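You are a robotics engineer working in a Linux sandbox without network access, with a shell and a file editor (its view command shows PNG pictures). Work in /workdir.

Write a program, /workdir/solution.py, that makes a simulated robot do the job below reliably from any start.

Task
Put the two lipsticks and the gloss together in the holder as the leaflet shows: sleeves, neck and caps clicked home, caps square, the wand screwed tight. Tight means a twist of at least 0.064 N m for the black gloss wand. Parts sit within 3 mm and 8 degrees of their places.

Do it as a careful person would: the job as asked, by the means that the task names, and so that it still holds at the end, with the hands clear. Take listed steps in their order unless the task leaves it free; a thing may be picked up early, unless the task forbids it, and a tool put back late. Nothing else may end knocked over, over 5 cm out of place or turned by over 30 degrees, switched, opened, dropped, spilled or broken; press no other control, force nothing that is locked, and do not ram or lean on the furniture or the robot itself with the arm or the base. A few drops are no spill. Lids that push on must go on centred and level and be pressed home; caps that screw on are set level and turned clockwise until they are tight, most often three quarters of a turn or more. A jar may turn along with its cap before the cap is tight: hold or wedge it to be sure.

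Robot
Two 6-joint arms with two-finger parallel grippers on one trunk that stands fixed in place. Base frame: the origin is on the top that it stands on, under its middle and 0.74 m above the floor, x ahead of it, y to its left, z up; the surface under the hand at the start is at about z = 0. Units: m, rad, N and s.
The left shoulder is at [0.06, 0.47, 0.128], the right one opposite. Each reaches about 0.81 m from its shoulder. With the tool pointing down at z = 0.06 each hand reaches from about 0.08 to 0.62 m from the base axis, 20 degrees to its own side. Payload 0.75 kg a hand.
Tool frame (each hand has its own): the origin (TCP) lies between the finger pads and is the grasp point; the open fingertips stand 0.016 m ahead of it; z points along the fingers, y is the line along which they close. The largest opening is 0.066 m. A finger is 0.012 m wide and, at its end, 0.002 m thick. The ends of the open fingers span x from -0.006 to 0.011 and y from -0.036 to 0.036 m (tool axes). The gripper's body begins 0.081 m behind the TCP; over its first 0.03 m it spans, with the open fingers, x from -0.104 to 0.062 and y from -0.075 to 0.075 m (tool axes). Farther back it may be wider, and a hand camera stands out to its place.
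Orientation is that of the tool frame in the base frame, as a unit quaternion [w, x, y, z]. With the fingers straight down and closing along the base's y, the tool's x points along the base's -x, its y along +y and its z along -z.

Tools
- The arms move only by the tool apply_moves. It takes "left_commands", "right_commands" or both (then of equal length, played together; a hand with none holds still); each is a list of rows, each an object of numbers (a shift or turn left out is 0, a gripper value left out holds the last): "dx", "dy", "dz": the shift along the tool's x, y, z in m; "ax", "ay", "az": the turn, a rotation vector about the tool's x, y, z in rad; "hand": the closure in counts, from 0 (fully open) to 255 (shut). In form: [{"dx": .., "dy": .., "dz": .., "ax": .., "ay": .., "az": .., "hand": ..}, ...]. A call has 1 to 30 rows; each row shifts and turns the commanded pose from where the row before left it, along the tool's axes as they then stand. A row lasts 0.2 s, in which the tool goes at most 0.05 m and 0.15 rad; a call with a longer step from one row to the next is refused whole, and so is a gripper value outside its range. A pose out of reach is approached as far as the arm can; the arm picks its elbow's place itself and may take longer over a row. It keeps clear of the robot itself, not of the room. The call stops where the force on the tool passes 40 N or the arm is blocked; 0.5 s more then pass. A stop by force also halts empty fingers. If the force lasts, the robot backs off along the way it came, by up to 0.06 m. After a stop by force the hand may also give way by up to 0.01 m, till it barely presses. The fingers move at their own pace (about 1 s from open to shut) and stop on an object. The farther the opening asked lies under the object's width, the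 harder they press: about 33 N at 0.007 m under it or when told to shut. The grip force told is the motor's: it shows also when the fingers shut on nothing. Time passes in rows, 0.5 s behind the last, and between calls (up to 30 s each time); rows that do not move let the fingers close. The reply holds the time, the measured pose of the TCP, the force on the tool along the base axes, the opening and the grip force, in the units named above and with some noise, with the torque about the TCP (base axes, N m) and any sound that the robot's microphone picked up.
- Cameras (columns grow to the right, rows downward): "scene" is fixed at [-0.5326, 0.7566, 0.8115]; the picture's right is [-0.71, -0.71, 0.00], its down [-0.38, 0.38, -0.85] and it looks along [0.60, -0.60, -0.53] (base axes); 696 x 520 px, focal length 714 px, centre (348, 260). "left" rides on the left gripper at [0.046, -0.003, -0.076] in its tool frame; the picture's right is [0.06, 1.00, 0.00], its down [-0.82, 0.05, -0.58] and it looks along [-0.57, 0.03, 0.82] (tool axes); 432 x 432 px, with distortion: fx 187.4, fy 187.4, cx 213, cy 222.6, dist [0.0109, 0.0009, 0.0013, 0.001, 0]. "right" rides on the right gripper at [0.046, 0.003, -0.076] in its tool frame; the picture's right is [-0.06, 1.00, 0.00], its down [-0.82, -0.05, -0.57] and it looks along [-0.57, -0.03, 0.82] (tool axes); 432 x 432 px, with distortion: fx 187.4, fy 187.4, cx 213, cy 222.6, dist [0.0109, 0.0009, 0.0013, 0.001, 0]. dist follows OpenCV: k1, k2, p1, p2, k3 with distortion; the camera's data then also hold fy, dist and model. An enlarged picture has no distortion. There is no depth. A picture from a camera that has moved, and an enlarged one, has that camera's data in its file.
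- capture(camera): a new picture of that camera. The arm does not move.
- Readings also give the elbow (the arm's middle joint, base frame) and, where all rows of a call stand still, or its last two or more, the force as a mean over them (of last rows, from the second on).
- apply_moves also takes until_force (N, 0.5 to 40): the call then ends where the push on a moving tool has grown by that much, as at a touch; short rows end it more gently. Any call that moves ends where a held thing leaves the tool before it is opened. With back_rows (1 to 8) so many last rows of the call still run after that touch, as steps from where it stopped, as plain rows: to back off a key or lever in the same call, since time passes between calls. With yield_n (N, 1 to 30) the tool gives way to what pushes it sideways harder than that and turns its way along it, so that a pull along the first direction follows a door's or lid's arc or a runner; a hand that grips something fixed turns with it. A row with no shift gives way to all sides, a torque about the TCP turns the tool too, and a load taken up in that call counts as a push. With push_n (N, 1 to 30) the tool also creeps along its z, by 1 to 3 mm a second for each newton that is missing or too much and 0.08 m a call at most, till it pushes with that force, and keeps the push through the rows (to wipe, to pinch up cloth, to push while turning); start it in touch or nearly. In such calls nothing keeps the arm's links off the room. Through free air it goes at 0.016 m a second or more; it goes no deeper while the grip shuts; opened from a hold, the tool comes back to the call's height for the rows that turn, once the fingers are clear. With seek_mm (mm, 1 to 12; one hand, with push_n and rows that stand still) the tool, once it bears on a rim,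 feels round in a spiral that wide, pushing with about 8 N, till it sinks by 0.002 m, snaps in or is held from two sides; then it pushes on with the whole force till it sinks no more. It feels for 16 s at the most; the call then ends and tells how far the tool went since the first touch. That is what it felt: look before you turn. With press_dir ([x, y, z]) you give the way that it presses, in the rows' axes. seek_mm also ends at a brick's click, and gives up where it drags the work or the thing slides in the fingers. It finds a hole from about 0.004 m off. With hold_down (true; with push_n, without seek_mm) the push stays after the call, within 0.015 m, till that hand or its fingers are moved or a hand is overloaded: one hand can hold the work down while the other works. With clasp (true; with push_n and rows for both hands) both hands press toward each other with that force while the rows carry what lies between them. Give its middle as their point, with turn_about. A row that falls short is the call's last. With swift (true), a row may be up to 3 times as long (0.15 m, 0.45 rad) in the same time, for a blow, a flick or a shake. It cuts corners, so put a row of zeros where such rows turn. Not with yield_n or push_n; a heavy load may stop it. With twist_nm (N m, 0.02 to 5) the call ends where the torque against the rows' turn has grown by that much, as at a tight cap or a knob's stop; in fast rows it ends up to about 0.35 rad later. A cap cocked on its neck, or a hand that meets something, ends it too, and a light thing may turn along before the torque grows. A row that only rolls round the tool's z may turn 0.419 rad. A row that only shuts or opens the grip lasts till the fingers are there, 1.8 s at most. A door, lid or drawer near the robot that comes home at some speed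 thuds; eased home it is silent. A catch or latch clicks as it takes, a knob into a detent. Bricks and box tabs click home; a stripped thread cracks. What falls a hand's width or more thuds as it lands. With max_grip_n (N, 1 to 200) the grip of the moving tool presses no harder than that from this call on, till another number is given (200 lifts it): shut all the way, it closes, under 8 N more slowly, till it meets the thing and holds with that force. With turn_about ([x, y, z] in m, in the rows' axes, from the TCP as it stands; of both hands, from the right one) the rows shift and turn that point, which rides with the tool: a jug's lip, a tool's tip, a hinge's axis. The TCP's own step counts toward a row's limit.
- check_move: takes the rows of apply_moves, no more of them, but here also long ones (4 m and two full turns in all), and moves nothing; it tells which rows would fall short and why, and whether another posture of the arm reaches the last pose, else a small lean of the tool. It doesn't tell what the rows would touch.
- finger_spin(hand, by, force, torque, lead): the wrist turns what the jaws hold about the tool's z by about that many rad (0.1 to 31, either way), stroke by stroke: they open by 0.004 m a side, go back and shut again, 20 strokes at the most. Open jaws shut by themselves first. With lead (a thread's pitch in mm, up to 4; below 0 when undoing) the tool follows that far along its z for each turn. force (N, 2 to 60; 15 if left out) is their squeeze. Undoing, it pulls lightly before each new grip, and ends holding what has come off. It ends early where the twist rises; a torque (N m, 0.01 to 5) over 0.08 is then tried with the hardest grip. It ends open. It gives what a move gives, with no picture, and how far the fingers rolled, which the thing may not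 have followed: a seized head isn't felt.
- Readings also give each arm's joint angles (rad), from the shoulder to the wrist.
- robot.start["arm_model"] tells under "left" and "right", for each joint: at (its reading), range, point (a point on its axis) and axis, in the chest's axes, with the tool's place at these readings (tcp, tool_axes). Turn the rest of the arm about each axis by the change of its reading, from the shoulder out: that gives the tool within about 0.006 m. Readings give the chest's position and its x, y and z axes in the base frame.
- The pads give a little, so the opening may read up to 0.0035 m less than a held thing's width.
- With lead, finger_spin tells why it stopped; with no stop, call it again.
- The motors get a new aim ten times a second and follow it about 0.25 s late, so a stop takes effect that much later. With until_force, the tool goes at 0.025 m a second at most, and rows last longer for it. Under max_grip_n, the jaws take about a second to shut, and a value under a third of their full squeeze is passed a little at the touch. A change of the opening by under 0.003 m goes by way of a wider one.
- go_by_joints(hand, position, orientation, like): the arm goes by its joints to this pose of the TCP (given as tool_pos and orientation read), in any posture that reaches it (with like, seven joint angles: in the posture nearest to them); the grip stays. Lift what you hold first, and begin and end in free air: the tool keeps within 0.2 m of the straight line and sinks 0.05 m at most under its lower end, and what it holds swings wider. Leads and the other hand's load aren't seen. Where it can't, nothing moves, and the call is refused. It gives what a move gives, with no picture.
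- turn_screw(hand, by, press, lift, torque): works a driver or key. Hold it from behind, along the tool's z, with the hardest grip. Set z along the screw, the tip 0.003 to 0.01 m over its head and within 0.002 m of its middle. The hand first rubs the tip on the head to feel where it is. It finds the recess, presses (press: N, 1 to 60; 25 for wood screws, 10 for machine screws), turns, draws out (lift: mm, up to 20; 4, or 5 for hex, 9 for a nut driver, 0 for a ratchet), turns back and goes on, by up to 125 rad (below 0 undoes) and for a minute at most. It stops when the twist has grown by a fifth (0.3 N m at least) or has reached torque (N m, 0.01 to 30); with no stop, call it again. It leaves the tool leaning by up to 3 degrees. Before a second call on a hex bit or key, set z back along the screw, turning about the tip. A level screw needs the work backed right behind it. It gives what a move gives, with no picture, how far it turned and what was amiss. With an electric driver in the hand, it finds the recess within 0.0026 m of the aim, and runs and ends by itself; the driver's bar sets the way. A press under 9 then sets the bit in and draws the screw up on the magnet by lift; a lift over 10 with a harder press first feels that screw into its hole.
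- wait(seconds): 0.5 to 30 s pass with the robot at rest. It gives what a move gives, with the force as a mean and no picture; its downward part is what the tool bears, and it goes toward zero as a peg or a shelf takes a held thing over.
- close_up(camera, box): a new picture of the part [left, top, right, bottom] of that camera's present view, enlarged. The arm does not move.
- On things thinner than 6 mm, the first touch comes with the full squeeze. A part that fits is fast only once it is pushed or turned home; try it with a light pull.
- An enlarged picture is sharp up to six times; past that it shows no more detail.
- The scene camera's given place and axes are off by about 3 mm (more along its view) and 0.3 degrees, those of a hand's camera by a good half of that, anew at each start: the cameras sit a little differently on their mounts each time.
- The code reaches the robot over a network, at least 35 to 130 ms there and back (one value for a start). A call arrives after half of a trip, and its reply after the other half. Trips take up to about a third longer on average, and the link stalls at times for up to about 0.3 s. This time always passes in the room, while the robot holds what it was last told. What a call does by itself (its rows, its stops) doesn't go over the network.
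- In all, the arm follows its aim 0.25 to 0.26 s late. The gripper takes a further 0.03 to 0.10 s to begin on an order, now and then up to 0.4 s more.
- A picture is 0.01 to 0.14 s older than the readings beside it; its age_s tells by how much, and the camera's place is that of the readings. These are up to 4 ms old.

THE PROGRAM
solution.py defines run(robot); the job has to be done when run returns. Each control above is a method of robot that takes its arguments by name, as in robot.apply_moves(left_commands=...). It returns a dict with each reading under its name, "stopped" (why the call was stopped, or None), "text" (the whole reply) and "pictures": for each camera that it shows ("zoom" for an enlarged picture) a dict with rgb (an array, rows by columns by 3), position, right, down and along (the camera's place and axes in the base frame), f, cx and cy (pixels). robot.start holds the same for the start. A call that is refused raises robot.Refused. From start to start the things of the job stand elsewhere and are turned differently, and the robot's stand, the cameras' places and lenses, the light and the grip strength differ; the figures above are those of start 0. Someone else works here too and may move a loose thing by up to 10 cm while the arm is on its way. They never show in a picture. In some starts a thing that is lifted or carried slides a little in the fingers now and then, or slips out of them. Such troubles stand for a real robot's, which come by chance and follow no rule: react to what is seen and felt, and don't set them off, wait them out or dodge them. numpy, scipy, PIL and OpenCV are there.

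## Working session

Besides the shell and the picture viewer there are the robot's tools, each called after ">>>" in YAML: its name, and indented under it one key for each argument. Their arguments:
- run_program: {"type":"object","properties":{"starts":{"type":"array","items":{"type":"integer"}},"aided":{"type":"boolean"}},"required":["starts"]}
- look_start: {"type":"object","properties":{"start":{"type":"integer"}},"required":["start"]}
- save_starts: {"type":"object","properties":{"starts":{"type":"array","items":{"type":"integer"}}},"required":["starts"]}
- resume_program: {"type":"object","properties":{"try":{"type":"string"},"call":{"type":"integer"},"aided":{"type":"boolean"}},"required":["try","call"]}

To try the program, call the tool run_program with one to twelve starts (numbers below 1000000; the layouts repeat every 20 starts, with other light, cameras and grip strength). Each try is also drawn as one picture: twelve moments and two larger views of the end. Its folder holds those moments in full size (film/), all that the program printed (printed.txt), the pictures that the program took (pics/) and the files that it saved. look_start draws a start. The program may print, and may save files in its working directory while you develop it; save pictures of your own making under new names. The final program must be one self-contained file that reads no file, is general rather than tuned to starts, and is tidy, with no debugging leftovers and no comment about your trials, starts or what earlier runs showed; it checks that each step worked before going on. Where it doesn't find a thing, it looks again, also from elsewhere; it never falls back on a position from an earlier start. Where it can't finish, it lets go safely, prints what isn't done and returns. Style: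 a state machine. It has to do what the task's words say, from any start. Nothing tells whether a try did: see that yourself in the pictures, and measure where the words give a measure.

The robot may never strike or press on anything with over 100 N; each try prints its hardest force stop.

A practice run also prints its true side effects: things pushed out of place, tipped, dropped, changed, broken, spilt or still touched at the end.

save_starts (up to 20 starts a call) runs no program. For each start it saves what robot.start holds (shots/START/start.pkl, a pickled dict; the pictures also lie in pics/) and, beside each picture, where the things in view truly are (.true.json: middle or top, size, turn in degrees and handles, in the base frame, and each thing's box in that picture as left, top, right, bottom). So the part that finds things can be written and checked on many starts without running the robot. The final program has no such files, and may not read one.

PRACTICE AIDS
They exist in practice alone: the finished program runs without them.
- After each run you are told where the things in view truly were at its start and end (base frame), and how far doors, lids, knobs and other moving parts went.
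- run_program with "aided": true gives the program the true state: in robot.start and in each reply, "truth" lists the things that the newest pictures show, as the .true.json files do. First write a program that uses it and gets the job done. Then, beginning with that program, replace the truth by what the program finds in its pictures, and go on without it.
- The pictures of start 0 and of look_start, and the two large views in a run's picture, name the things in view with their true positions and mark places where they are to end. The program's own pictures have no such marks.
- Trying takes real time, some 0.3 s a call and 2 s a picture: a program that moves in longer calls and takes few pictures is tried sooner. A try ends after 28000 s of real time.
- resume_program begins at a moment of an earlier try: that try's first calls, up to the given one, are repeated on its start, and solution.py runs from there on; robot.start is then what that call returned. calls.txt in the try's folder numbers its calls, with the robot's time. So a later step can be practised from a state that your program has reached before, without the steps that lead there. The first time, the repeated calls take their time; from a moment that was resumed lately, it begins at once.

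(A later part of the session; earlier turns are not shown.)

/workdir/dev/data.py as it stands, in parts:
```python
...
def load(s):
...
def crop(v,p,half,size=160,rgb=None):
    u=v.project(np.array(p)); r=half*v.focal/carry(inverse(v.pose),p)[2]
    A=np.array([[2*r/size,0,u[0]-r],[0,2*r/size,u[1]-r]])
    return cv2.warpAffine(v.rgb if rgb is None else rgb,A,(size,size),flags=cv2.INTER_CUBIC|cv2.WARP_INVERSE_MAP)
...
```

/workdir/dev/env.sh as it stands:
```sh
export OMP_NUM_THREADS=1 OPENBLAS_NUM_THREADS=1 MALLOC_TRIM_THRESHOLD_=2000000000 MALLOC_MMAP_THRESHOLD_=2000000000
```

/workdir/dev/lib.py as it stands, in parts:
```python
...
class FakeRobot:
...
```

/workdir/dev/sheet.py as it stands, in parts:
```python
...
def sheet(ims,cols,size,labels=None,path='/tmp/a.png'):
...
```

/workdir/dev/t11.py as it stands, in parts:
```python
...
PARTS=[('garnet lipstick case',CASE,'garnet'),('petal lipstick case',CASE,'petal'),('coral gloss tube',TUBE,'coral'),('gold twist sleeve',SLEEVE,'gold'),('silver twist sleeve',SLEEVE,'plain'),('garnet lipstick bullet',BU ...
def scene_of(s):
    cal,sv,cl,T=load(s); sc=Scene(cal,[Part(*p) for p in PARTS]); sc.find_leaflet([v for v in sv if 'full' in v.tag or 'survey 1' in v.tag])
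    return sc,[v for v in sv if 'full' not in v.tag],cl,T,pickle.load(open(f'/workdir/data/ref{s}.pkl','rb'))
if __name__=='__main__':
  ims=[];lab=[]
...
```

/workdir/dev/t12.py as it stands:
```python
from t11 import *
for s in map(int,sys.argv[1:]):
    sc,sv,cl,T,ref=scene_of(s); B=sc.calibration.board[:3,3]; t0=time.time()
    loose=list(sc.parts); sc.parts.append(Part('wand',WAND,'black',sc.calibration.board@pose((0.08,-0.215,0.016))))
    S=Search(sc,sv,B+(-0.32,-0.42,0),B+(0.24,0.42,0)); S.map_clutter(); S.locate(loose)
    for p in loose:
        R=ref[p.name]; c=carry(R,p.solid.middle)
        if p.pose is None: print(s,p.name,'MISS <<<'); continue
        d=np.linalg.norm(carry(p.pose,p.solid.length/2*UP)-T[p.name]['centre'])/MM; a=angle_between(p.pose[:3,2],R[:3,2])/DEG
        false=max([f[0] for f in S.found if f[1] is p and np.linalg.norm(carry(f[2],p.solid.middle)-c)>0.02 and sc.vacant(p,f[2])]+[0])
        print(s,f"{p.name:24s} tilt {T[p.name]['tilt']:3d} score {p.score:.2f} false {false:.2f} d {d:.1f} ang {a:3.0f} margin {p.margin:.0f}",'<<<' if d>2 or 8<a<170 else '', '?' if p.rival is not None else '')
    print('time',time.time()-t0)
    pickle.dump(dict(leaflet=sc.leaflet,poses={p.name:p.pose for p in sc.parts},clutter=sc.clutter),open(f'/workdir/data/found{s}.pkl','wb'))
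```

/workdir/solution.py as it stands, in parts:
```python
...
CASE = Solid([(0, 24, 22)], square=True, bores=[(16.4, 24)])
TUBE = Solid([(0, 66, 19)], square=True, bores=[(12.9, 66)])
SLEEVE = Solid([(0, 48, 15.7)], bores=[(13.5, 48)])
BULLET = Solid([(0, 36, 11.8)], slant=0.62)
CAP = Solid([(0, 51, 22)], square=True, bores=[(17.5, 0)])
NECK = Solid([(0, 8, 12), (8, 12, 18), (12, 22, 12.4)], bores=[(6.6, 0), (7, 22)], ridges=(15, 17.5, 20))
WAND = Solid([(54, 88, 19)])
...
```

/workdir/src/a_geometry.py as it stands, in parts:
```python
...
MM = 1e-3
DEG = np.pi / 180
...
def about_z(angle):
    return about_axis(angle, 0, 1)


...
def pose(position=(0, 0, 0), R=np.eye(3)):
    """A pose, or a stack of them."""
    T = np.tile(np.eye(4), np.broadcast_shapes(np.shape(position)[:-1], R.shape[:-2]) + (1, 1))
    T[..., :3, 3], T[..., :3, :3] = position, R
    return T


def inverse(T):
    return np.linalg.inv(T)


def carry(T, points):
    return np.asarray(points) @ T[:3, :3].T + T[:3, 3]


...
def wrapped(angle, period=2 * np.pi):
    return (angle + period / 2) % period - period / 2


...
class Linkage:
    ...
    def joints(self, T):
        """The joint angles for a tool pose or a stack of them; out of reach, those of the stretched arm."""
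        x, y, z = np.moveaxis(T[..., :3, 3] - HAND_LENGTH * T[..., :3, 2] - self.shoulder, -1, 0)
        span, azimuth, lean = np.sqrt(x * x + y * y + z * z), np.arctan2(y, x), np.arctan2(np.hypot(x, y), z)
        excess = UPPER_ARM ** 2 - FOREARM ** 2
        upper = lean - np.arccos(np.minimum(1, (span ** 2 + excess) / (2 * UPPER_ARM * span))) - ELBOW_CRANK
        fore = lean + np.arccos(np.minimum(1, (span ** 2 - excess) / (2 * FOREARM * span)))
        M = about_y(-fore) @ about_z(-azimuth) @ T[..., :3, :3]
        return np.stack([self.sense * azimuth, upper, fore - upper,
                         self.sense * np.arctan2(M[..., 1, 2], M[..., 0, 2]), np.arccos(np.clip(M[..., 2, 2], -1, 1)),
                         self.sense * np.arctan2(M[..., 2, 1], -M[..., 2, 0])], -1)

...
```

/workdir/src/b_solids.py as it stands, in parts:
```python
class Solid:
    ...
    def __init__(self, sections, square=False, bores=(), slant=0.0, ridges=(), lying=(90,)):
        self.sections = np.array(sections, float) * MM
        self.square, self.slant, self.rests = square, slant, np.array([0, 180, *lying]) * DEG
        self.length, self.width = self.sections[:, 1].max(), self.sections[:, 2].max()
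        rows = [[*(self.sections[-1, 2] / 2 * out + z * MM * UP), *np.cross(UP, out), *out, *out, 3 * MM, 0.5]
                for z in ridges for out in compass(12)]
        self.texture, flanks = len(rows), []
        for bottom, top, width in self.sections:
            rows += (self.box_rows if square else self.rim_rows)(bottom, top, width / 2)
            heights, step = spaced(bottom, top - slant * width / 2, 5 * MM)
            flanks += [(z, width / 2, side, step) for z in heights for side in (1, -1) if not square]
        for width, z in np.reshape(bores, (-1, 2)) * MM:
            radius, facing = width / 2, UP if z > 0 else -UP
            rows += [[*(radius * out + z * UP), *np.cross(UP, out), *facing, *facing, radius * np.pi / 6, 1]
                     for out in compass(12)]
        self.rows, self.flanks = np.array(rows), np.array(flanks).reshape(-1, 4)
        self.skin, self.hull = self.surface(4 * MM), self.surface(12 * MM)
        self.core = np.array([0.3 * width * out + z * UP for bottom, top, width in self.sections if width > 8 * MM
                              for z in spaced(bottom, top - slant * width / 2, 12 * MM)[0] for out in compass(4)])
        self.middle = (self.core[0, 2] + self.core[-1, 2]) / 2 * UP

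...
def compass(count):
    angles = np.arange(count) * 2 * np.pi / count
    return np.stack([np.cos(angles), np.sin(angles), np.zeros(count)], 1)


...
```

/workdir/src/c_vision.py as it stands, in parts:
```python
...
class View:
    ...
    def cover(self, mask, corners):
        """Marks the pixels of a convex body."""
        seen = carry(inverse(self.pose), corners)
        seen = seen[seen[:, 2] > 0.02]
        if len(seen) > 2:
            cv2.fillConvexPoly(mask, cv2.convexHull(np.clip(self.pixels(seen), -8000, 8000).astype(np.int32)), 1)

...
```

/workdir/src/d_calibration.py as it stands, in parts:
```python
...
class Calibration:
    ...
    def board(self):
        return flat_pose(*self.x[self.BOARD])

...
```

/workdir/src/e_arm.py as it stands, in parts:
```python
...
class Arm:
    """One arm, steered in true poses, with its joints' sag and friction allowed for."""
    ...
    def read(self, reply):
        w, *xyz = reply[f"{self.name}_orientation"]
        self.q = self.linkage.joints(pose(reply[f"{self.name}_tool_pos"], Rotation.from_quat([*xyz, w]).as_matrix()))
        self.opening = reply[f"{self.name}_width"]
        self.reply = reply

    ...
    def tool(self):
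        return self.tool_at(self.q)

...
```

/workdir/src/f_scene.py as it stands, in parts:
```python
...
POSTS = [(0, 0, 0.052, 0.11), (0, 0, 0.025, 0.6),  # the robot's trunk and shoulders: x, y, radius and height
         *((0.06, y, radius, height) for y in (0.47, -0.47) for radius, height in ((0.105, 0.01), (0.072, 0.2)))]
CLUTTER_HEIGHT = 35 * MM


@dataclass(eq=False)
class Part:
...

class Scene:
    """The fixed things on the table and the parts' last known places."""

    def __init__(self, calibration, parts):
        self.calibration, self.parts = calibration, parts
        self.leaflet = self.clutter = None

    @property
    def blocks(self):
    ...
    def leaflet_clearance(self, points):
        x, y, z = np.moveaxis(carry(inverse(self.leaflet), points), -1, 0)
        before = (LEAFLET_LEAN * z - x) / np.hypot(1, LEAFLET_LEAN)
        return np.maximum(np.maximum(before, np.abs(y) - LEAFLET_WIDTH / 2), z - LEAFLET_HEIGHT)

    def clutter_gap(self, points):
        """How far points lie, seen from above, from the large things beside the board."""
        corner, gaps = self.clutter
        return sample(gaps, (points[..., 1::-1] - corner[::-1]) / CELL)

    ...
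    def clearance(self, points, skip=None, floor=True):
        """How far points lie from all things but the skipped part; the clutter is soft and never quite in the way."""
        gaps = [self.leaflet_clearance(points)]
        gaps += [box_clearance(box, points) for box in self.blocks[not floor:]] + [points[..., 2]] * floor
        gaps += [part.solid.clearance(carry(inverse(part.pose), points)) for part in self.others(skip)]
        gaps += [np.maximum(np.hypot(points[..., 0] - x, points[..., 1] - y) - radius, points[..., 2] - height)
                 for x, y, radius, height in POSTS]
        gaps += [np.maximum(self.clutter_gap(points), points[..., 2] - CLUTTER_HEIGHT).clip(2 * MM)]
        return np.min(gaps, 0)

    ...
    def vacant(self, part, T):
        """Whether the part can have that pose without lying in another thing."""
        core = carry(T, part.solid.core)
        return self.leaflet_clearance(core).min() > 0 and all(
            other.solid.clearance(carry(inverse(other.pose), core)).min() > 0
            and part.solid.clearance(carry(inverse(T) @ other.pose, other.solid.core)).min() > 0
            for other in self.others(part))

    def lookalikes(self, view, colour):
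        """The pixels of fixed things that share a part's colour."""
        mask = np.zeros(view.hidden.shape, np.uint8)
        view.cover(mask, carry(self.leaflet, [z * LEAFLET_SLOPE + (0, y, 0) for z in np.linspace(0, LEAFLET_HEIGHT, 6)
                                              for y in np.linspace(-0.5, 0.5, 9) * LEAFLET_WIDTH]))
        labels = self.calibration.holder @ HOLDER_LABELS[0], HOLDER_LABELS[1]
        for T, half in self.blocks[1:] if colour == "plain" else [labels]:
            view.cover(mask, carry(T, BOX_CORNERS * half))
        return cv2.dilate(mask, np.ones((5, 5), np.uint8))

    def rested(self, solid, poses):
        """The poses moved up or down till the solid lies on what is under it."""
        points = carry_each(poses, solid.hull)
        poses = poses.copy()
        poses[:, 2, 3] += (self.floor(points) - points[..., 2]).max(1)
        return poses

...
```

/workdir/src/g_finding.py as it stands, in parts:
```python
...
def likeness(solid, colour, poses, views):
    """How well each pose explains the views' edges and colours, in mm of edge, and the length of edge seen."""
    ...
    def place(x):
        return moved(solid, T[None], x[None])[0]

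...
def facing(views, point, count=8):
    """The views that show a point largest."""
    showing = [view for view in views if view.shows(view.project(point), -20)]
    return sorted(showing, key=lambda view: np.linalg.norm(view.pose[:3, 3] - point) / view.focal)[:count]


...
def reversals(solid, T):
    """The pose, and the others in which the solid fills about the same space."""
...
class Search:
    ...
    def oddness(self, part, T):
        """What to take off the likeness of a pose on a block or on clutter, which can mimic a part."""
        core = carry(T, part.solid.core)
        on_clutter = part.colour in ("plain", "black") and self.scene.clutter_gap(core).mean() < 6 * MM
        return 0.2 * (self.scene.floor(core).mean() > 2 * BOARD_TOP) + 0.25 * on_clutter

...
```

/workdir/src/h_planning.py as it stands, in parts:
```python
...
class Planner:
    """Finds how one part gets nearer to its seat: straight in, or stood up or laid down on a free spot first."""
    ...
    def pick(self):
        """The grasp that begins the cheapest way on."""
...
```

```bash
cd /workdir/dev; sleep 20; pgrep -f t12.py; cat /tmp/t12a.txt | grep -E '<<<|\?|Error'; grep -h silver /tmp/t12a.txt /tmp/t12b.txt
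```

```text
200 white wiper neck         tilt   0 score 0.66 false 0.05 d 0.8 ang 178 margin 5  ?
201 coral gloss tube         tilt  90 score 0.92 false 0.02 d 0.5 ang   1 margin 4  ?
201 white wiper neck         tilt   0 score 0.72 false 0.00 d 0.1 ang 177 margin 3  ?
203 coral gloss tube         tilt  90 score 0.96 false 0.31 d 0.6 ang 180 margin 0  ?
203 silver twist sleeve      tilt   0 score 0.11 false 0.11 d 565.8 ang  68 margin 11 <<< ?
203 petal lipstick bullet    tilt  90 score 0.87 false 0.00 d 0.4 ang   7 margin 9  ?
204 petal lipstick case      tilt  90 score 0.71 false 0.00 d 0.6 ang 178 margin 0  ?
204 white wiper neck         tilt   0 score 0.54 false 0.00 d 0.2 ang 175 margin 6  ?
205 garnet lipstick cap      tilt  90 score 0.82 false 0.04 d 0.6 ang 179 margin 9  ?
205 white wiper neck         tilt   0 score 0.60 false 0.00 d 0.2 ang   2 margin 9  ?
206 white wiper neck         tilt 105 score 0.27 false 0.06 d 1.5 ang  15 margin 27 <<< 
207 petal lipstick case      tilt  90 score 0.82 false 0.00 d 0.6 ang   1 margin 8  ?
207 garnet lipstick cap      tilt  90 score 0.71 false 0.02 d 0.4 ang   1 margin 1  ?
208 silver twist sleeve      tilt   0 score 0.33 false 0.33 d 438.0 ang  68 margin 14 <<< 
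208 white wiper neck         tilt   0 score 0.63 false 0.00 d 0.3 ang 178 margin 8  ?
200 silver twist sleeve      tilt   0 score 0.26 false 0.11 d 0.8 ang   1 margin 61  
201 silver twist sleeve      tilt  90 score 0.61 false 0.19 d 0.3 ang   1 margin 23  
202 silver twist sleeve      tilt   0 score 0.39 false 0.11 d 0.3 ang   0 margin 69  
203 silver twist sleeve      tilt   0 score 0.11 false 0.11 d 565.8 ang  68 margin 11 <<< ?
204 silver twist sleeve      tilt   0 score 0.47 false 0.14 d 0.6 ang   0 margin 92  
205 silver twist sleeve      tilt   0 score 0.29 false 0.07 d 0.1 ang   0 margin 84  
206 silver twist sleeve      tilt   0 score 0.28 false 0.11 d 0.2 ang   1 margin 71  
207 silver twist sleeve      tilt   0 score 0.31 false 0.11 d 0.3 ang   0 margin 71  
208 silver twist sleeve      tilt   0 score 0.33 false 0.33 d 438.0 ang  68 margin 14 <<< 
209 silver twist sleeve      tilt   0 score 0.24 false 0.11 d 0.2 ang   0 margin 65  
210 silver twist sleeve      tilt   0 score 0.33 false 0.33 d 412.4 ang  64 margin 8 <<< ?
211 silver twist sleeve      tilt   0 score 0.34 false 0.09 d 0.1 ang   0 margin 82  
212 silver twist sleeve      tilt  90 score 0.66 false 0.09 d 0.6 ang   1 margin 12  
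213 silver twist sleeve      tilt   0 score 0.26 false 0.12 d 0.2 ang   1 margin 64  
214 silver twist sleeve      tilt   0 score 0.32 false 0.29 d 0.2 ang   0 margin 74  
215 silver twist sleeve      tilt   0 score 0.16 false 0.11 d 0.2 ang   0 margin 60  
216 silver twist sleeve      tilt   0 score 0.17 false 0.17 d 0.2 ang   0 margin 55  
217 silver twist sleeve      tilt   0 score 0.32 false 0.11 d 0.4 ang   2 margin 56  
218 silver twist sleeve      tilt   0 score 0.29 false 0.08 d 0.2 ang   0 margin 76  
219 silver twist sleeve      tilt   0 score 0.24 false 0.08 d 0.3 ang   1 margin 79  
```

```bash
cd /workdir/dev; . ./env.sh; python3 - <<'E'
import re
s=open('t11.py').read()
s=s[:s.index("if __name__")]
s=re.sub(r"PARTS=\[.*\]\n","""PARTS=[('garnet lipstick case',CASE,'garnet',1,.018,.030),('petal lipstick case',CASE,'petal',0,.018,.030),('coral gloss tube',TUBE,'coral',-1,.018,.030),('gold twist sleeve',SLEEVE,'gold',1,.024,.042),('silver twist sleeve',SLEEVE,'plain',0,.024,.042),('garnet lipstick bullet',BULLET,'garnet',1,.052,.072),('petal lipstick bullet',BULLET,'petal',0,.052,.072),('garnet lipstick cap',CAP,'garnet',1,.042,.088),('petal lipstick cap',CAP,'petal',0,.042,.088),('white wiper neck',NECK,'plain',-1,.076,.084)]
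WANDP=('black gloss wand',WAND,'black',-1,.038,.098)
""",s)
open('t11.py','w').write(s)
s=open('t12.py').read().replace("Part('wand',WAND,'black',sc.calibration.board@pose((0.08,-0.215,0.016)))","Part(*WANDP,pose=sc.calibration.board@pose((0.08,-0.215,0.016)))")
open('t12.py','w').write(s)
E
cat > t17.py <<'E'
from t11 import *
ims=[];lab=[]
for s in map(int,sys.argv[1:]):
    sc,sv,cl,T,ref=scene_of(s); F=pickle.load(open(f'/workdir/data/found{s}.pkl','rb')); sc.clutter=F['clutter']
    n='silver twist sleeve'; p=sc.parts[4]
    for tag,P in (('found',F['poses'][n]),('true',ref[n])):
        c=carry(P,SLEEVE.middle); vs=facing(sv,c)
        t,l=likeness(SLEEVE,'plain',P[None],vs); print(s,tag,c,'%.2f'%(t[0]/(l[0]+60)),l,len(vs), 'clutter',sc.clutter_gap(c))
        for v in (vs+[None]*6)[:6]:
            ims.append(np.zeros((160,160,3),np.uint8) if v is None else crop(v,c,0.05,160)); lab.append(f'{s} {tag}')
sheet(ims,6,170,lab)
E
python3 t17.py 203 208 210
```

```text
203 found [0.14  0.406 0.016] 0.31 [132.178] 1 clutter 0.0039375
203 true [ 0.453 -0.066  0.023] 0.10 [580.445] 4 clutter 0.32398915160689434
208 found [0.142 0.408 0.014] 0.26 [132.673] 1 clutter 0.01153125
208 true [ 0.178 -0.028  0.024] 0.25 [423.884] 3 clutter 0.34782067307908643
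210 found [0.131 0.405 0.017] 0.25 [128.009] 1 clutter 0.009656250000000002
210 true [0.477 0.181 0.024] 0.22 [614.888] 6 clutter 0.41537795171221137
```

View /tmp/a.png

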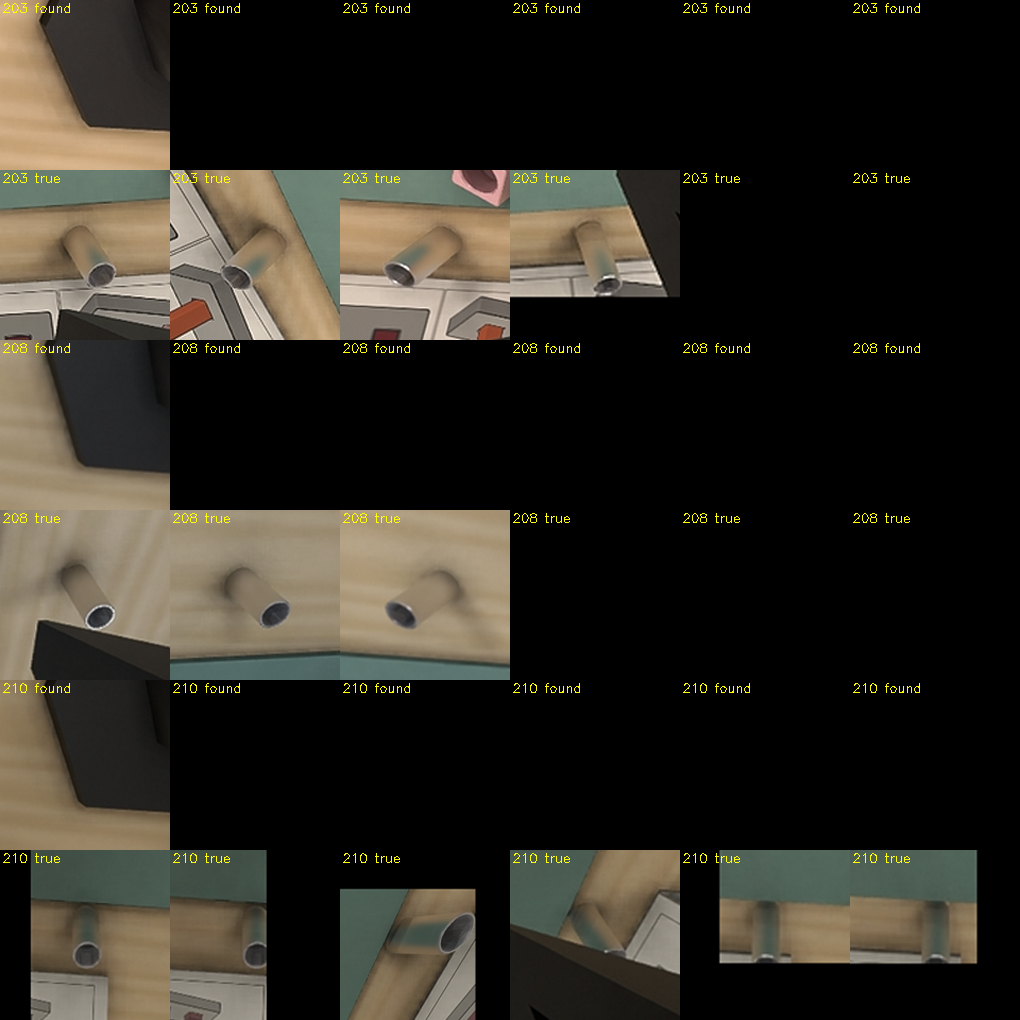

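```bash
cd /workdir; python3 - <<'E'
p='/workdir/src/b_solids.py'; s=open(p).read()
s=s.replace("*facing, *facing, radius * np.pi / 6, 1]","*facing, *facing, radius * np.pi / 6, 2.2]")
open(p,'w').write(s)
p='/workdir/src/f_scene.py'; s=open(p).read()
s=s.replace('''        gaps += [np.maximum(np.hypot(points[..., 0] - x, points[..., 1] - y) - radius, points[..., 2] - height)
                 for x, y, radius, height in POSTS]
''','')
s=s.replace("gaps = [self.leaflet_clearance(points)]","gaps = [self.leaflet_clearance(points), post_clearance(points)]")
s=s.replace('''class Scene:''','''def post_clearance(points):
    return np.min([np.maximum(np.hypot(points[..., 0] - x, points[..., 1] - y) - radius, points[..., 2] - height)
                   for x, y, radius, height in POSTS], 0)


class Scene:''')
s=s.replace('''        labels = self.calibration.holder @''','''        for x, y, radius, height in POSTS if colour in COLOURLESS else []:
            view.cover(mask, np.vstack([radius * compass(12) + (x, y, z) for z in (0, min(height, 0.12))]))
        labels = self.calibration.holder @''')
s=s.replace('''CLUTTER_HEIGHT = 35 * MM
''','''CLUTTER_HEIGHT = 35 * MM
COLOURLESS = ("plain", "black")
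''')
s=s.replace("return self.leaflet_clearance(core).min() > 0 and all(","return min(self.leaflet_clearance(core).min(), post_clearance(core * (1, 1, 0)).min()) > 0 and all(")
open(p,'w').write(s)
p='/workdir/src/g_finding.py'; s=open(p).read()
s=s.replace('part.colour in ("plain", "black")','part.colour in COLOURLESS')
open(p,'w').write(s)
E
cd dev; . ./env.sh; (python3 -u t12.py 203 208 210 215 216 214 206 200 201 202 204 205 207 209 211 212 213 217 218 219 > /tmp/t12a.txt 2>&1 &)
cat > t18.py <<'E'
from t11 import *
def world(s):
    D=pickle.load(open(f'/workdir/data/{s}.pkl','rb')); F=pickle.load(open(f'/workdir/data/found{s}.pkl','rb'))
    cal,_,_,T=load(s); ref=pickle.load(open(f'/workdir/data/ref{s}.pkl','rb'))
    sc=Scene(cal,[Part(*p) for p in PARTS+[WANDP]]); sc.leaflet=F['leaflet']; sc.clutter=F['clutter']
    for p in sc.parts:
        p.pose=F['poses'].get(p.name,F['poses'].get('wand'))
        if 'silver' in p.name: p.pose=ref[p.name]
        if p.pose[2,2]<-0.95: p.pose=reversals(p.solid,p.pose)[1]
    arms=[Arm(FakeRobot(D['start']),h,cal) for h in('left','right')]
    return sc,arms
def descr(m):
    R=m.tool[:3,:3]; hd=np.arctan2(-R[0,1],R[1,1]); tilt=np.arcsin(R[:,2]@about_z(hd)[:,0])
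    return f"{m.arm.name[0]} c{m.cost:4.1f} at {carry(m.tool,PAD)*1000//1} hd {hd/DEG:4.0f} tilt {tilt/DEG:3.0f} roll {np.arcsin(R[2,1])/DEG:3.0f} op {m.opening/MM:.0f}"
if __name__=='__main__':
  flip='flip' in sys.argv
  for s in [int(a) for a in sys.argv[1:] if a.isdigit()]:
    sc,arms=world(s)
    for p in sc.parts:
        odd=p.pose[2,2]<0.98
        if flip and not odd: continue
        if flip: p.pose=sc.rested(p.solid,reversals(p.solid,p.pose)[[8 if p.solid.slant else 1]])[0]
        for leg in range(4):
            t0=time.time(); pl=Planner(sc,arms,p); m=pl.pick(); t1=time.time()-t0
            if m.arm is None: print(s,p.name,'NO PLAN <<<',p.pose[:3,3],p.pose[:3,2]); break
            hold=inverse(m.tool)@p.pose
            if p.solid.square: hold=hold@pose(R=about_z(wrapped(np.arctan2(-hold[1,0],hold[1,1]),np.pi/2)))
            d,seated=pl.place(m.arm,hold)
            if odd or not seated or m.cost+d.cost>2.5 or 'all' in sys.argv: print(s,f'{p.name:23s}',descr(m),'->','SEAT' if seated else 'put ',descr(d),'up %.1f'%(d.tool@hold)[2,2],'%.1fs'%t1)
            p.pose=d.tool@hold
            if seated: break
E
python3 t18.py 200 all; python3 t18.py 201
```

```text
200 garnet lipstick case    l c 0.0 at [394.  20.  26.] hd  -33 tilt   0 roll  -0 op 34 -> SEAT l c 0.0 at [289.  49.  35.] hd  -90 tilt   0 roll   0 op 30 up 1.0 1.4s
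200 petal lipstick case     l c 0.1 at [111.  71.  17.] hd   -1 tilt   0 roll  -0 op 34 -> SEAT l c 0.0 at [289.  -9.  36.] hd  -90 tilt   0 roll  -0 op 30 up 1.0 1.0s
200 coral gloss tube        r c 0.0 at [ 395. -297.   55.] hd   53 tilt  -0 roll  -0 op 31 -> SEAT r c 0.0 at [289. -67.  73.] hd   90 tilt   0 roll  -0 op 27 up 1.0 1.3s
200 gold twist sleeve       l c 0.0 at [267. 230.  49.] hd  -46 tilt  -0 roll   0 op 28 -> SEAT l c 0.0 at [289.  49.  65.] hd  -60 tilt   0 roll   0 op 24 up 1.0 0.8s
200 silver twist sleeve     r c 0.0 at [124.   7.  40.] hd   41 tilt   1 roll  -1 op 28 -> SEAT r c 0.0 at [289.  -9.  65.] hd   60 tilt   0 roll  -0 op 24 up 1.0 0.7s
200 garnet lipstick bullet  r c 1.2 at [444. -69.   7.] hd   -1 tilt  15 roll  -3 op 24 -> put  r c 8.1 at [  99. -123.    7.] hd   90 tilt  15 roll  -0 op 20 up 0.0 1.0s
200 garnet lipstick bullet  r c 3.0 at [  99. -135.    8.] hd   90 tilt -35 roll  10 op 18 -> put  r c 5.2 at [389. 118.  17.] hd   90 tilt  55 roll  -0 op 20 up 1.0 1.3s
200 garnet lipstick bullet  l c 0.0 at [389. 121.  33.] hd  -50 tilt   0 roll  -0 op 24 -> SEAT l c 0.0 at [289.  49.  77.] hd  -60 tilt   0 roll   0 op 20 up 1.0 0.7s
200 petal lipstick bullet   l c 0.0 at [190.  39.  33.] hd  -70 tilt  -0 roll   0 op 24 -> SEAT l c 0.0 at [289.  -9.  77.] hd  -60 tilt   0 roll  -0 op 20 up 1.0 0.7s
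200 garnet lipstick cap     l c 0.0 at [321. 275.  40.] hd  -76 tilt   0 roll   0 op 34 -> SEAT l c 0.0 at [289.  49.  81.] hd  -90 tilt   0 roll   0 op 30 up 1.0 1.4s
200 petal lipstick cap      l c 0.0 at [157. 239.  40.] hd  -88 tilt   0 roll   0 op 34 -> SEAT l c 0.0 at [289.  -9.  82.] hd  -90 tilt   0 roll   0 op 30 up 1.0 1.7s
200 white wiper neck        r c 0.0 at [217. -57.  26.] hd   65 tilt  -0 roll   0 op 24 -> SEAT r c 0.0 at [289. -67.  94.] hd   60 tilt   0 roll  -0 op 20 up 1.0 0.5s
200 black gloss wand        r c 0.0 at [ 379. -224.   89.] hd   40 tilt   0 roll   0 op 31 -> SEAT r c 0.0 at [289. -67. 111.] hd   60 tilt   0 roll  -0 op 27 up 1.0 0.3s
201 coral gloss tube        r c 1.0 at [ 117. -284.    9.] hd   11 tilt  35 roll  -0 op 31 -> put  r c 4.2 at [  97. -252.   45.] hd  105 tilt -55 roll   0 op 27 up 1.0 1.3s
201 coral gloss tube        r c 0.0 at [  97. -252.   55.] hd  105 tilt   0 roll  -0 op 31 -> SEAT r c 0.0 at [ 288. -121.   73.] hd   90 tilt   0 roll   0 op 27 up 1.0 1.4s
201 silver twist sleeve     r c 0.6 at [ 133. -126.    8.] hd  180 tilt -34 roll   3 op 28 -> put  r c 4.7 at [  97. -182.   34.] hd  -30 tilt  55 roll  -0 op 24 up 1.0 1.4s
201 silver twist sleeve     r c 0.0 at [  98. -182.   41.] hd   80 tilt   0 roll  -0 op 28 -> SEAT r c 0.0 at [288. -63.  65.] hd   60 tilt   0 roll   0 op 24 up 1.0 0.8s
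```

```bash
cd /workdir/dev; . ./env.sh; python3 t18.py $(seq 202 219) 2>&1 | sed 's/lipstick //' | cut -c1-190
```

```text
/workdir/src/a_geometry.py:142: RuntimeWarning: invalid value encountered in arccos
  fore = lean + np.arccos(np.minimum(1, (span ** 2 - excess) / (2 * FOREARM * span)))
203 garnet case    l c 0.4 at [173.  68.  21.] hd  -28 tilt  31 roll   1 op 34 -> SEAT l c 0.0 at [299.  50.  36.] hd  -90 tilt   0 roll  -0 op 30 up 1.0 1.1s
203 coral gloss tube        r c 1.5 at [ 384. -302.   15.] hd   91 tilt -15 roll  -0 op 31 -> put  r c 5.0 at [ 422. -333.   44.] hd  120 tilt  75 roll  -0 op 27 up 1.0 3.0s
203 coral gloss tube        r c 0.0 at [ 419. -328.   55.] hd   30 tilt   0 roll  -0 op 31 -> SEAT r c 0.0 at [299. -66.  73.] hd   90 tilt   0 roll   0 op 27 up 1.0 1.0s
203 petal bullet   l c 2.1 at [160. 154.   9.] hd    1 tilt  52 roll   4 op 24 -> put  l c 4.1 at [340. 340.  15.] hd  -30 tilt -45 roll   0 op 20 up 1.0 1.2s
203 petal bullet   l c 0.0 at [338. 342.  25.] hd  -20 tilt   0 roll  -0 op 24 -> SEAT l c 0.0 at [299.  -8.  77.] hd  -60 tilt   0 roll  -0 op 20 up 1.0 0.7s
204 petal case     l c 0.8 at [391. 233.  11.] hd   81 tilt  55 roll  -0 op 34 -> put  l c 4.5 at [  97. -160.   15.] hd   75 tilt -35 roll  -0 op 30 up 1.0 1.1s
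204 petal case     r c 0.0 at [  97. -161.   18.] hd   75 tilt   0 roll  -0 op 34 -> SEAT r c 0.0 at [287. -60.  36.] hd   90 tilt   0 roll   0 op 30 up 1.0 1.1s
205 garnet cap     l c 0.2 at [270. 286.  11.] hd  -76 tilt -35 roll   0 op 34 -> put  l c 4.6 at [416. 337.  36.] hd  105 tilt  55 roll   0 op 30 up 1.0 1.6s
205 garnet cap     l c 0.0 at [416. 337.  40.] hd   15 tilt   0 roll   0 op 34 -> SEAT l c 0.0 at [295.  46.  82.] hd  -90 tilt   0 roll   0 op 30 up 1.0 1.4s
206 white wiper neck        r c 1.7 at [ 459. -225.    9.] hd  110 tilt  60 roll  -0 op 24 -> SEAT r c 2.4 at [292. -69.  94.] hd  120 tilt -30 roll   0 op 20 up 1.0 0.3s
207 petal case     l c 0.6 at [201. 279.  11.] hd -120 tilt -35 roll  -0 op 34 -> put  l c 4.6 at [405. 338.  15.] hd -150 tilt  55 roll  -0 op 30 up 1.0 1.5s
207 petal case     l c 0.0 at [405. 338.  18.] hd  -60 tilt   0 roll  -0 op 34 -> SEAT l c 0.0 at [284. -12.  36.] hd  -90 tilt   0 roll  -0 op 30 up 1.0 0.9s
207 garnet cap     l c 0.6 at [139. -61.  11.] hd -180 tilt  35 roll   0 op 34 -> put  l c 4.3 at [245. 338.  36.] hd  -15 tilt -55 roll  -0 op 30 up 1.0 2.2s
207 garnet cap     l c 0.0 at [245. 338.  40.] hd  -15 tilt   0 roll  -0 op 34 -> SEAT l c 0.0 at [284.  46.  82.] hd  -90 tilt   0 roll  -0 op 30 up 1.0 1.2s
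212 garnet case    r c 1.1 at [ 159. -111.   11.] hd -156 tilt -45 roll   0 op 34 -> put  r c 4.4 at [101. 209.  15.] hd  105 tilt  45 roll   0 op 30 up 1.0 1.8s
212 garnet case    l c 0.0 at [101. 210.  18.] hd  -75 tilt   0 roll  -0 op 34 -> SEAT l c 0.0 at [291.  48.  36.] hd  -90 tilt   0 roll  -0 op 30 up 1.0 1.0s
212 silver twist sleeve     l c 2.9 at [163. -61.  11.] hd    0 tilt  46 roll  12 op 28 -> put  l c 4.1 at [102. 207.  13.] hd  -75 tilt -45 roll   0 op 24 up 1.0 3.0s
212 silver twist sleeve     l c 0.0 at [101. 210.  41.] hd  -85 tilt   0 roll   0 op 28 -> SEAT l c 0.0 at [291. -10.  65.] hd  -60 tilt   0 roll  -0 op 24 up 1.0 0.9s
214 coral gloss tube        r c 0.8 at [ 173. -256.    9.] hd   -8 tilt  35 roll  -0 op 31 -> put  r c 4.3 at [ 202. -310.   45.] hd   30 tilt -55 roll  -0 op 27 up 1.0 1.9s
214 coral gloss tube        r c 0.0 at [ 202. -310.   54.] hd   30 tilt   0 roll   0 op 31 -> SEAT r c 0.0 at [341. -67.  73.] hd   90 tilt   0 roll   0 op 27 up 1.0 1.5s
214 petal cap      l c 0.4 at [504. 118.  19.] hd    0 tilt  29 roll   1 op 34 -> put  l c 8.1 at [173.  60.  10.] hd  -75 tilt  15 roll   0 op 30 up 0.0 2.2s
214 petal cap      l c 0.3 at [173.  60.  11.] hd  -75 tilt -35 roll  -0 op 34 -> put  l c 4.7 at [170.  70.  36.] hd  165 tilt  55 roll  -0 op 30 up 1.0 1.6s
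214 petal cap      r c 0.0 at [170.  70.  40.] hd   75 tilt   0 roll  -0 op 34 -> SEAT r c 0.1 at [341.  -9.  82.] hd   90 tilt   0 roll  -0 op 30 up 1.0 1.6s
215 garnet case    l c 1.2 at [444. -55.  13.] hd  -23 tilt  46 roll  12 op 34 -> put  l c 4.2 at [226. 340.  12.] hd   -0 tilt -45 roll  -0 op 30 up 1.0 2.0s
215 garnet case    l c 0.0 at [225. 340.  18.] hd   -0 tilt   0 roll   0 op 34 -> SEAT l c 0.0 at [288.  49.  36.] hd  -90 tilt   0 roll   0 op 30 up 1.0 1.0s
215 garnet bullet  r c 1.5 at [ 358. -306.    8.] hd  -88 tilt -31 roll  -4 op 24 -> put  r c 6.3 at [386. 169.  30.] hd   90 tilt  65 roll  -0 op 20 up 1.0 1.5s
215 garnet bullet  l c 0.0 at [386. 171.  33.] hd  -40 tilt   0 roll  -0 op 24 -> SEAT l c 0.0 at [288.  49.  77.] hd  -60 tilt   0 roll   0 op 20 up 1.0 0.9s
215 white wiper neck        r c 0.3 at [ 422. -355.    7.] hd    7 tilt  15 roll  -2 op 30 -> put  r c 8.1 at [147.  60.   6.] hd   90 tilt   0 roll  -0 op 26 up 0.0 0.4s
215 white wiper neck        l c 0.2 at [147.  60.   9.] hd  -90 tilt -35 roll   0 op 30 -> put  l c 5.2 at [ 388. -128.   18.] hd  -90 tilt  55 roll   0 op 26 up 1.0 0.4s
215 white wiper neck        r c 0.0 at [ 388. -129.   26.] hd   50 tilt   0 roll  -0 op 24 -> SEAT r c 0.0 at [288. -67.  94.] hd   60 tilt   0 roll  -0 op 20 up 1.0 0.4s
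216 white wiper neck        l c 0.3 at [156.  45.   7.] hd  -21 tilt -15 roll   1 op 30 -> put  l c 8.0 at [145. 192.   6.] hd  -75 tilt   0 roll  -0 op 26 up 0.0 0.6s
216 white wiper neck        r c 0.6 at [145. 192.   9.] hd  105 tilt  45 roll   0 op 30 -> put  r c 4.3 at [ 146. -158.   10.] hd   75 tilt -45 roll   0 op 26 up 1.0 0.5s
216 white wiper neck        r c 0.0 at [ 146. -159.   18.] hd   75 tilt   0 roll  -0 op 24 -> SEAT r c 0.0 at [ 336. -117.   94.] hd   50 tilt   0 roll   0 op 20 up 1.0 0.4s
218 petal case     l c 0.2 at [162. 146.  21.] hd -177 tilt -22 roll   1 op 34 -> SEAT l c 0.0 at [287. -13.  36.] hd  -90 tilt   0 roll   0 op 30 up 1.0 1.0s
219 garnet cap     r c 0.4 at [505. -41.  23.] hd   -1 tilt  23 roll  -1 op 34 -> put  r c 8.1 at [ 157. -263.    8.] hd   60 tilt   0 roll   0 op 30 up 0.0 1.9s
219 garnet cap     r c 0.2 at [ 157. -263.   11.] hd   60 tilt -35 roll  -0 op 34 -> put  r c 4.9 at [154. 157.  36.] hd  135 tilt  55 roll  -0 op 30 up 1.0 1.4s
219 garnet cap     l c 0.0 at [154. 158.  40.] hd  -45 tilt   0 roll   0 op 34 -> SEAT l c 0.0 at [343.  44.  82.] hd  -90 tilt   0 roll   0 op 30 up 1.0 1.7s
```

```bash
cd /workdir; sed -i 's/np.arccos(np.minimum(1, (span \*\* 2 + excess) \/ (2 \* UPPER_ARM \* span)))/np.arccos(np.clip((span ** 2 + excess) \/ (2 * UPPER_ARM * span), -1, 1))/; s/np.arccos(np.minimum(1, (span \*\* 2 - excess) \/ (2 \* FOREARM \* span)))/np.arccos(np.clip((span ** 2 - excess) \/ (2 * FOREARM * span), -1, 1))/' src/a_geometry.py; for r in 013 015 016 017; do echo == $r; cut -c1-260 runs/${r}_start9/printed.txt | tail -16; done; echo; grep -A14 "PUT gold" runs/010_start9/printed.txt | cut -c1-150; grep -E '<<<|silver' /tmp/t12a.txt
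```

```text
== 013
roll q6 91.7 lag 0.26 Tz 0.02 Fz 0.8 z 121.8 w 17.6 g 18.0 [] None
roll q6 93.8 lag 0.19 Tz 0.01 Fz -1.0 z 121.7 w 17.6 g 17.9 [] None
roll q6 101.6 lag 0.35 Tz 0.03 Fz 0.5 z 121.7 w 17.6 g 17.8 [] None
roll q6 109.7 lag 0.31 Tz 0.01 Fz -0.5 z 121.7 w 17.6 g 18.4 [] None
roll q6 117.7 lag 0.29 Tz 0.08 Fz 4.1 z 121.6 w 17.6 g 18.0 [] None
   wand 104.0 [0.036, 0.125] neck -154.0
shut q6 78.6 lag -0.59 Tz -0.05 Fz 0.3 z 121.6 w 18.0 g 25.8 [] None
roll q6 79.9 lag 0.12 Tz 0.1 Fz 0.8 z 121.6 w 17.9 g 26.3 [] None
roll q6 81.9 lag 0.14 Tz 0.07 Fz -1.4 z 121.6 w 17.9 g 25.8 [] None
roll q6 83.8 lag 0.15 Tz 0.04 Fz -0.3 z 121.6 w 17.9 g 26.7 [] None
roll q6 86.1 lag -0.13 Tz 0.02 Fz -1.2 z 121.6 w 17.9 g 26.0 [] None
roll q6 87.8 lag 0.21 Tz -0.01 Fz -0.2 z 121.5 w 17.9 g 26.1 [] None
roll q6 95.9 lag 0.09 Tz 0.01 Fz 3.6 z 121.5 w 17.9 g 25.9 [] None
roll q6 103.7 lag 0.35 Tz 0.1 Fz 3.3 z 121.4 w 17.9 g 26.2 [] None
roll q6 111.5 lag 0.52 Tz 0.06 Fz 2.7 z 121.4 w 17.9 g 25.5 [] None
   wand 71.0 [0.036, 0.124] neck -154.0
== 015
roll q6 -18.5 lag 0.47 Tz 0.04 Fz 0.6 z 121.8 w 17.8 g 17.5  
roll q6 -17.3 lag 0.25 Tz 0.03 Fz 0.8 z 121.8 w 17.8 g 18.0  
roll q6 -16.3 lag 0.31 Tz 0.04 Fz 0.0 z 121.8 w 17.8 g 17.5  
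roll q6 -11.2 lag 0.21 Tz 0.11 Fz 4.5 z 121.8 w 17.8 g 17.3  
roll q6 -6.1 lag 0.10 Tz 0.07 Fz 3.1 z 121.8 w 17.8 g 17.8  
roll q6 -1.6 lag 0.60 Tz 0.05 Fz 4.5 z 121.7 w 17.8 g 17.7  
   wand -24.0 [0.034, 0.122] neck 85.0 tube 178.0
shut q6 -19.9 lag -0.14 Tz 0.0 Fz 1.6 z 121.7 w 17.0 g 25.5  
roll q6 -19.1 lag 0.13 Tz 0.04 Fz 0.3 z 121.8 w 17.0 g 26.1  
roll q6 -18.5 lag 0.49 Tz 0.06 Fz 0.1 z 121.8 w 17.0 g 25.5  
roll q6 -17.3 lag 0.28 Tz 0.03 Fz -0.2 z 121.9 w 17.0 g 26.2  
roll q6 -16.1 lag 0.15 Tz 0.07 Fz 0.3 z 121.9 w 17.0 g 26.2  
roll q6 -11.1 lag 0.08 Tz 0.08 Fz 2.3 z 121.9 w 17.0 g 25.9  
roll q6 -6.3 lag 0.26 Tz 0.06 Fz 0.7 z 121.9 w 17.0 g 25.8  
roll q6 -1.5 lag 0.53 Tz 0.05 Fz 0.9 z 121.8 w 17.0 g 26.4  
   wand -42.0 [0.034, 0.123] neck 68.0 tube 178.0
== 016
twist 0.100 q6 23.4 Tz 0.06 Fz 2.8 z 120.7 w 17.4      wand 9.0 diff 258.0 tube 178.0
twist 0.150 q6 47.3 Tz 0.1 Fz 2.0 z 120.6 w 17.4      wand -15.0 diff 258.0 tube 178.0
shut q6 -119.7 Tz 0.0 Fz 4.1 z 120.6 w 17.4      wand -14.0 diff 258.0 tube 179.0
pressed q6 -119.7 Tz 0.01 Fz 16.9 z 119.8 w 17.4      wand -14.0 diff 258.0 tube 179.0
twist 0.045 q6 -96.3 Tz 0.09 Fz 8.5 z 119.9 w 17.4      wand -37.0 diff 258.0 tube 178.0
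twist 0.064 q6 -72.3 Tz 0.07 Fz 12.3 z 119.8 w 17.4      wand -61.0 diff 258.0 tube 178.0
twist 0.080 q6 -48.3 Tz 0.07 Fz 15.4 z 119.8 w 17.4      wand -85.0 diff 258.0 tube 178.0
twist 0.100 q6 -23.9 Tz 0.09 Fz 13.5 z 120.1 w 17.4      wand -110.0 diff 257.0 tube 178.0
twist 0.150 q6 -0.3 Tz 0.13 Fz 15.2 z 120.1 w 17.4      wand -133.0 diff 258.0 tube 178.0
shut q6 -119.7 Tz -0.01 Fz -0.3 z 124.2 w 17.4      wand -132.0 diff 258.0 tube 179.0
pressed q6 -119.7 Tz 0.04 Fz 18.2 z 123.2 w 17.4      wand -132.0 diff 258.0 tube 179.0
twist 0.045 q6 -96.7 Tz 0.07 Fz 13.0 z 123.2 w 17.4      wand -155.0 diff 258.0 tube 178.0
twist 0.064 q6 -72.5 Tz 0.09 Fz 19.0 z 123.1 w 17.4      wand -180.0 diff 257.0 tube 178.0
twist 0.080 q6 -48.6 Tz 0.04 Fz 12.0 z 123.1 w 17.3      wand 156.0 diff 257.0 tube 178.0
twist 0.100 q6 -24.4 Tz 0.04 Fz 15.4 z 123.0 w 17.3      wand 132.0 diff 258.0 tube 178.0
twist 0.150 q6 -0.6 Tz 0.09 Fz 19.2 z 122.9 w 17.3      wand 108.0 diff 257.0 tube 178.0
== 017
finger_spin q6 -31.0 Tz 0.07 Fz 2.1 z 121.1 w 28.8 ['fingers rolled: 1.134', 'strokes: 2'] the twist at the wrist rose to the torque asked for    wand 87.0 diff 256.0 tube -180.0
step 0.10 twist 0.030 q6 -112.2 Tz -0.02 Fz 0.0 z 121.3 w 17.5  stopped in row 3 (right hand): the torque grew by the amount asked; the commanded pose is now the measured one    wand 80.0 diff 254.0 tube -180.0
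step 0.10 twist 0.064 q6 -77.7 Tz -0.01 Fz 0.7 z 121.6 w 17.4  stopped in row 10 (right hand): the torque grew by the amount asked; the commanded pose is now the measured one    wand 37.0 diff 249.0 tube -178.0
step 0.20 twist 0.064 q6 -76.2 Tz -0.09 Fz -0.2 z 121.8 w 17.3  stopped in row 6 (right hand): the torque grew by the amount asked; the commanded pose is now the measured one    wand -2.0 diff 245.0 tube -178.0
step 0.40 twist 0.064 q6 -105.3 Tz -0.06 Fz 0.1 z 122.1 w 17.2 ['heard: pop'] stopped in row 3 (right hand): the torque grew by the amount asked; the commanded pose is now the measured one    wand 0.0 diff 253.0 tube -178.0
step 0.40 twist 0.100 q6 -8.1 Tz 0.07 Fz 2.9 z 122.3 w 17.6      wand -114.0 diff 253.0 tube 179.0
step 0.40 twist 0.150 q6 -8.3 Tz 0.03 Fz -0.1 z 121.8 w 17.6      wand 132.0 diff 253.0 tube 179.0

PUT gold sleeve [-0.08  0.79 -0.61  0.15 -0.01  0.13]
    [-0.03 -0.96  2.42] [-1.4, 1.5, 2.3] foot z 44.4 
    [ 0.33 -1.    3.19] [1.3, -2.0, 3.6] foot z 42.2 
    [ 0.59 -1.19  4.35] [1.2, -2.4, 5.2] foot z 40.4 
    [ 0.22 -0.35  3.62] [1.2, -2.3, 4.4] foot z 36.6 
    [ 0.21 -0.35  4.04] [1.4, -2.0, 2.9] foot z 34.0 
    [ 0.41 -0.86  4.21] [0.7, -2.2, 3.7] foot z 31.2 
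    [ 0.59 -0.64  3.56] [0.2, -1.6, 5.2] foot z 27.6 
    [0.27 0.2  3.96] [2.1, -0.9, 3.9] foot z 25.0 
    [0.62 0.06 5.74] [1.1, -0.7, 7.5] foot z 23.7 SNAP
seek tip [286.72  45.37  60.08] w 14.7 g 26.1 F [0.4, 0.4, 12.3] t 108.7 None []
gold sleeve: [287.03  44.02  48.  ] yaw 3.0 tilt 1 z [0.024, 0.072]
END gold sleeve: [286.    44.95  48.  ] yaw 3.0 tilt 0 z [0.024, 0.072]
at petal bullet tip [377.69 -86.78  29.4 ] w 26.0 g 0.1 F [-1.7, -3.3, -3.9] t 133.9 None []
shut tip [378.56 -86.74  31.1 ] w 10.8 g 25.8 F [1.5, 1.8, -0.3] t 134.9 None []
203 silver twist sleeve      tilt   0 score 0.15 false 0.09 d 0.2 ang   0 margin 103  
208 silver twist sleeve      tilt   0 score 0.31 false 0.03 d 0.7 ang   2 margin 129  
210 silver twist sleeve      tilt   0 score 0.25 false 0.10 d 0.3 ang   0 margin 134  
215 garnet lipstick case     tilt  90 score 0.45 false 0.08 d 2.0 ang   1 margin 33 <<< 
215 silver twist sleeve      tilt   0 score 0.22 false 0.07 d 0.2 ang   0 margin 118  
216 silver twist sleeve      tilt   0 score 0.22 false 0.10 d 0.2 ang   0 margin 110  
214 silver twist sleeve      tilt   0 score 0.35 false 0.03 d 0.2 ang   0 margin 148  
206 silver twist sleeve      tilt   0 score 0.30 false 0.05 d 0.2 ang   1 margin 141  
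206 white wiper neck         tilt 105 score 0.26 false 0.00 d 1.5 ang  15 margin 32 <<< 
200 silver twist sleeve      tilt   0 score 0.30 false 0.05 d 0.8 ang   1 margin 119  
201 silver twist sleeve      tilt  90 score 0.58 false 0.10 d 0.3 ang   1 margin 49  
```

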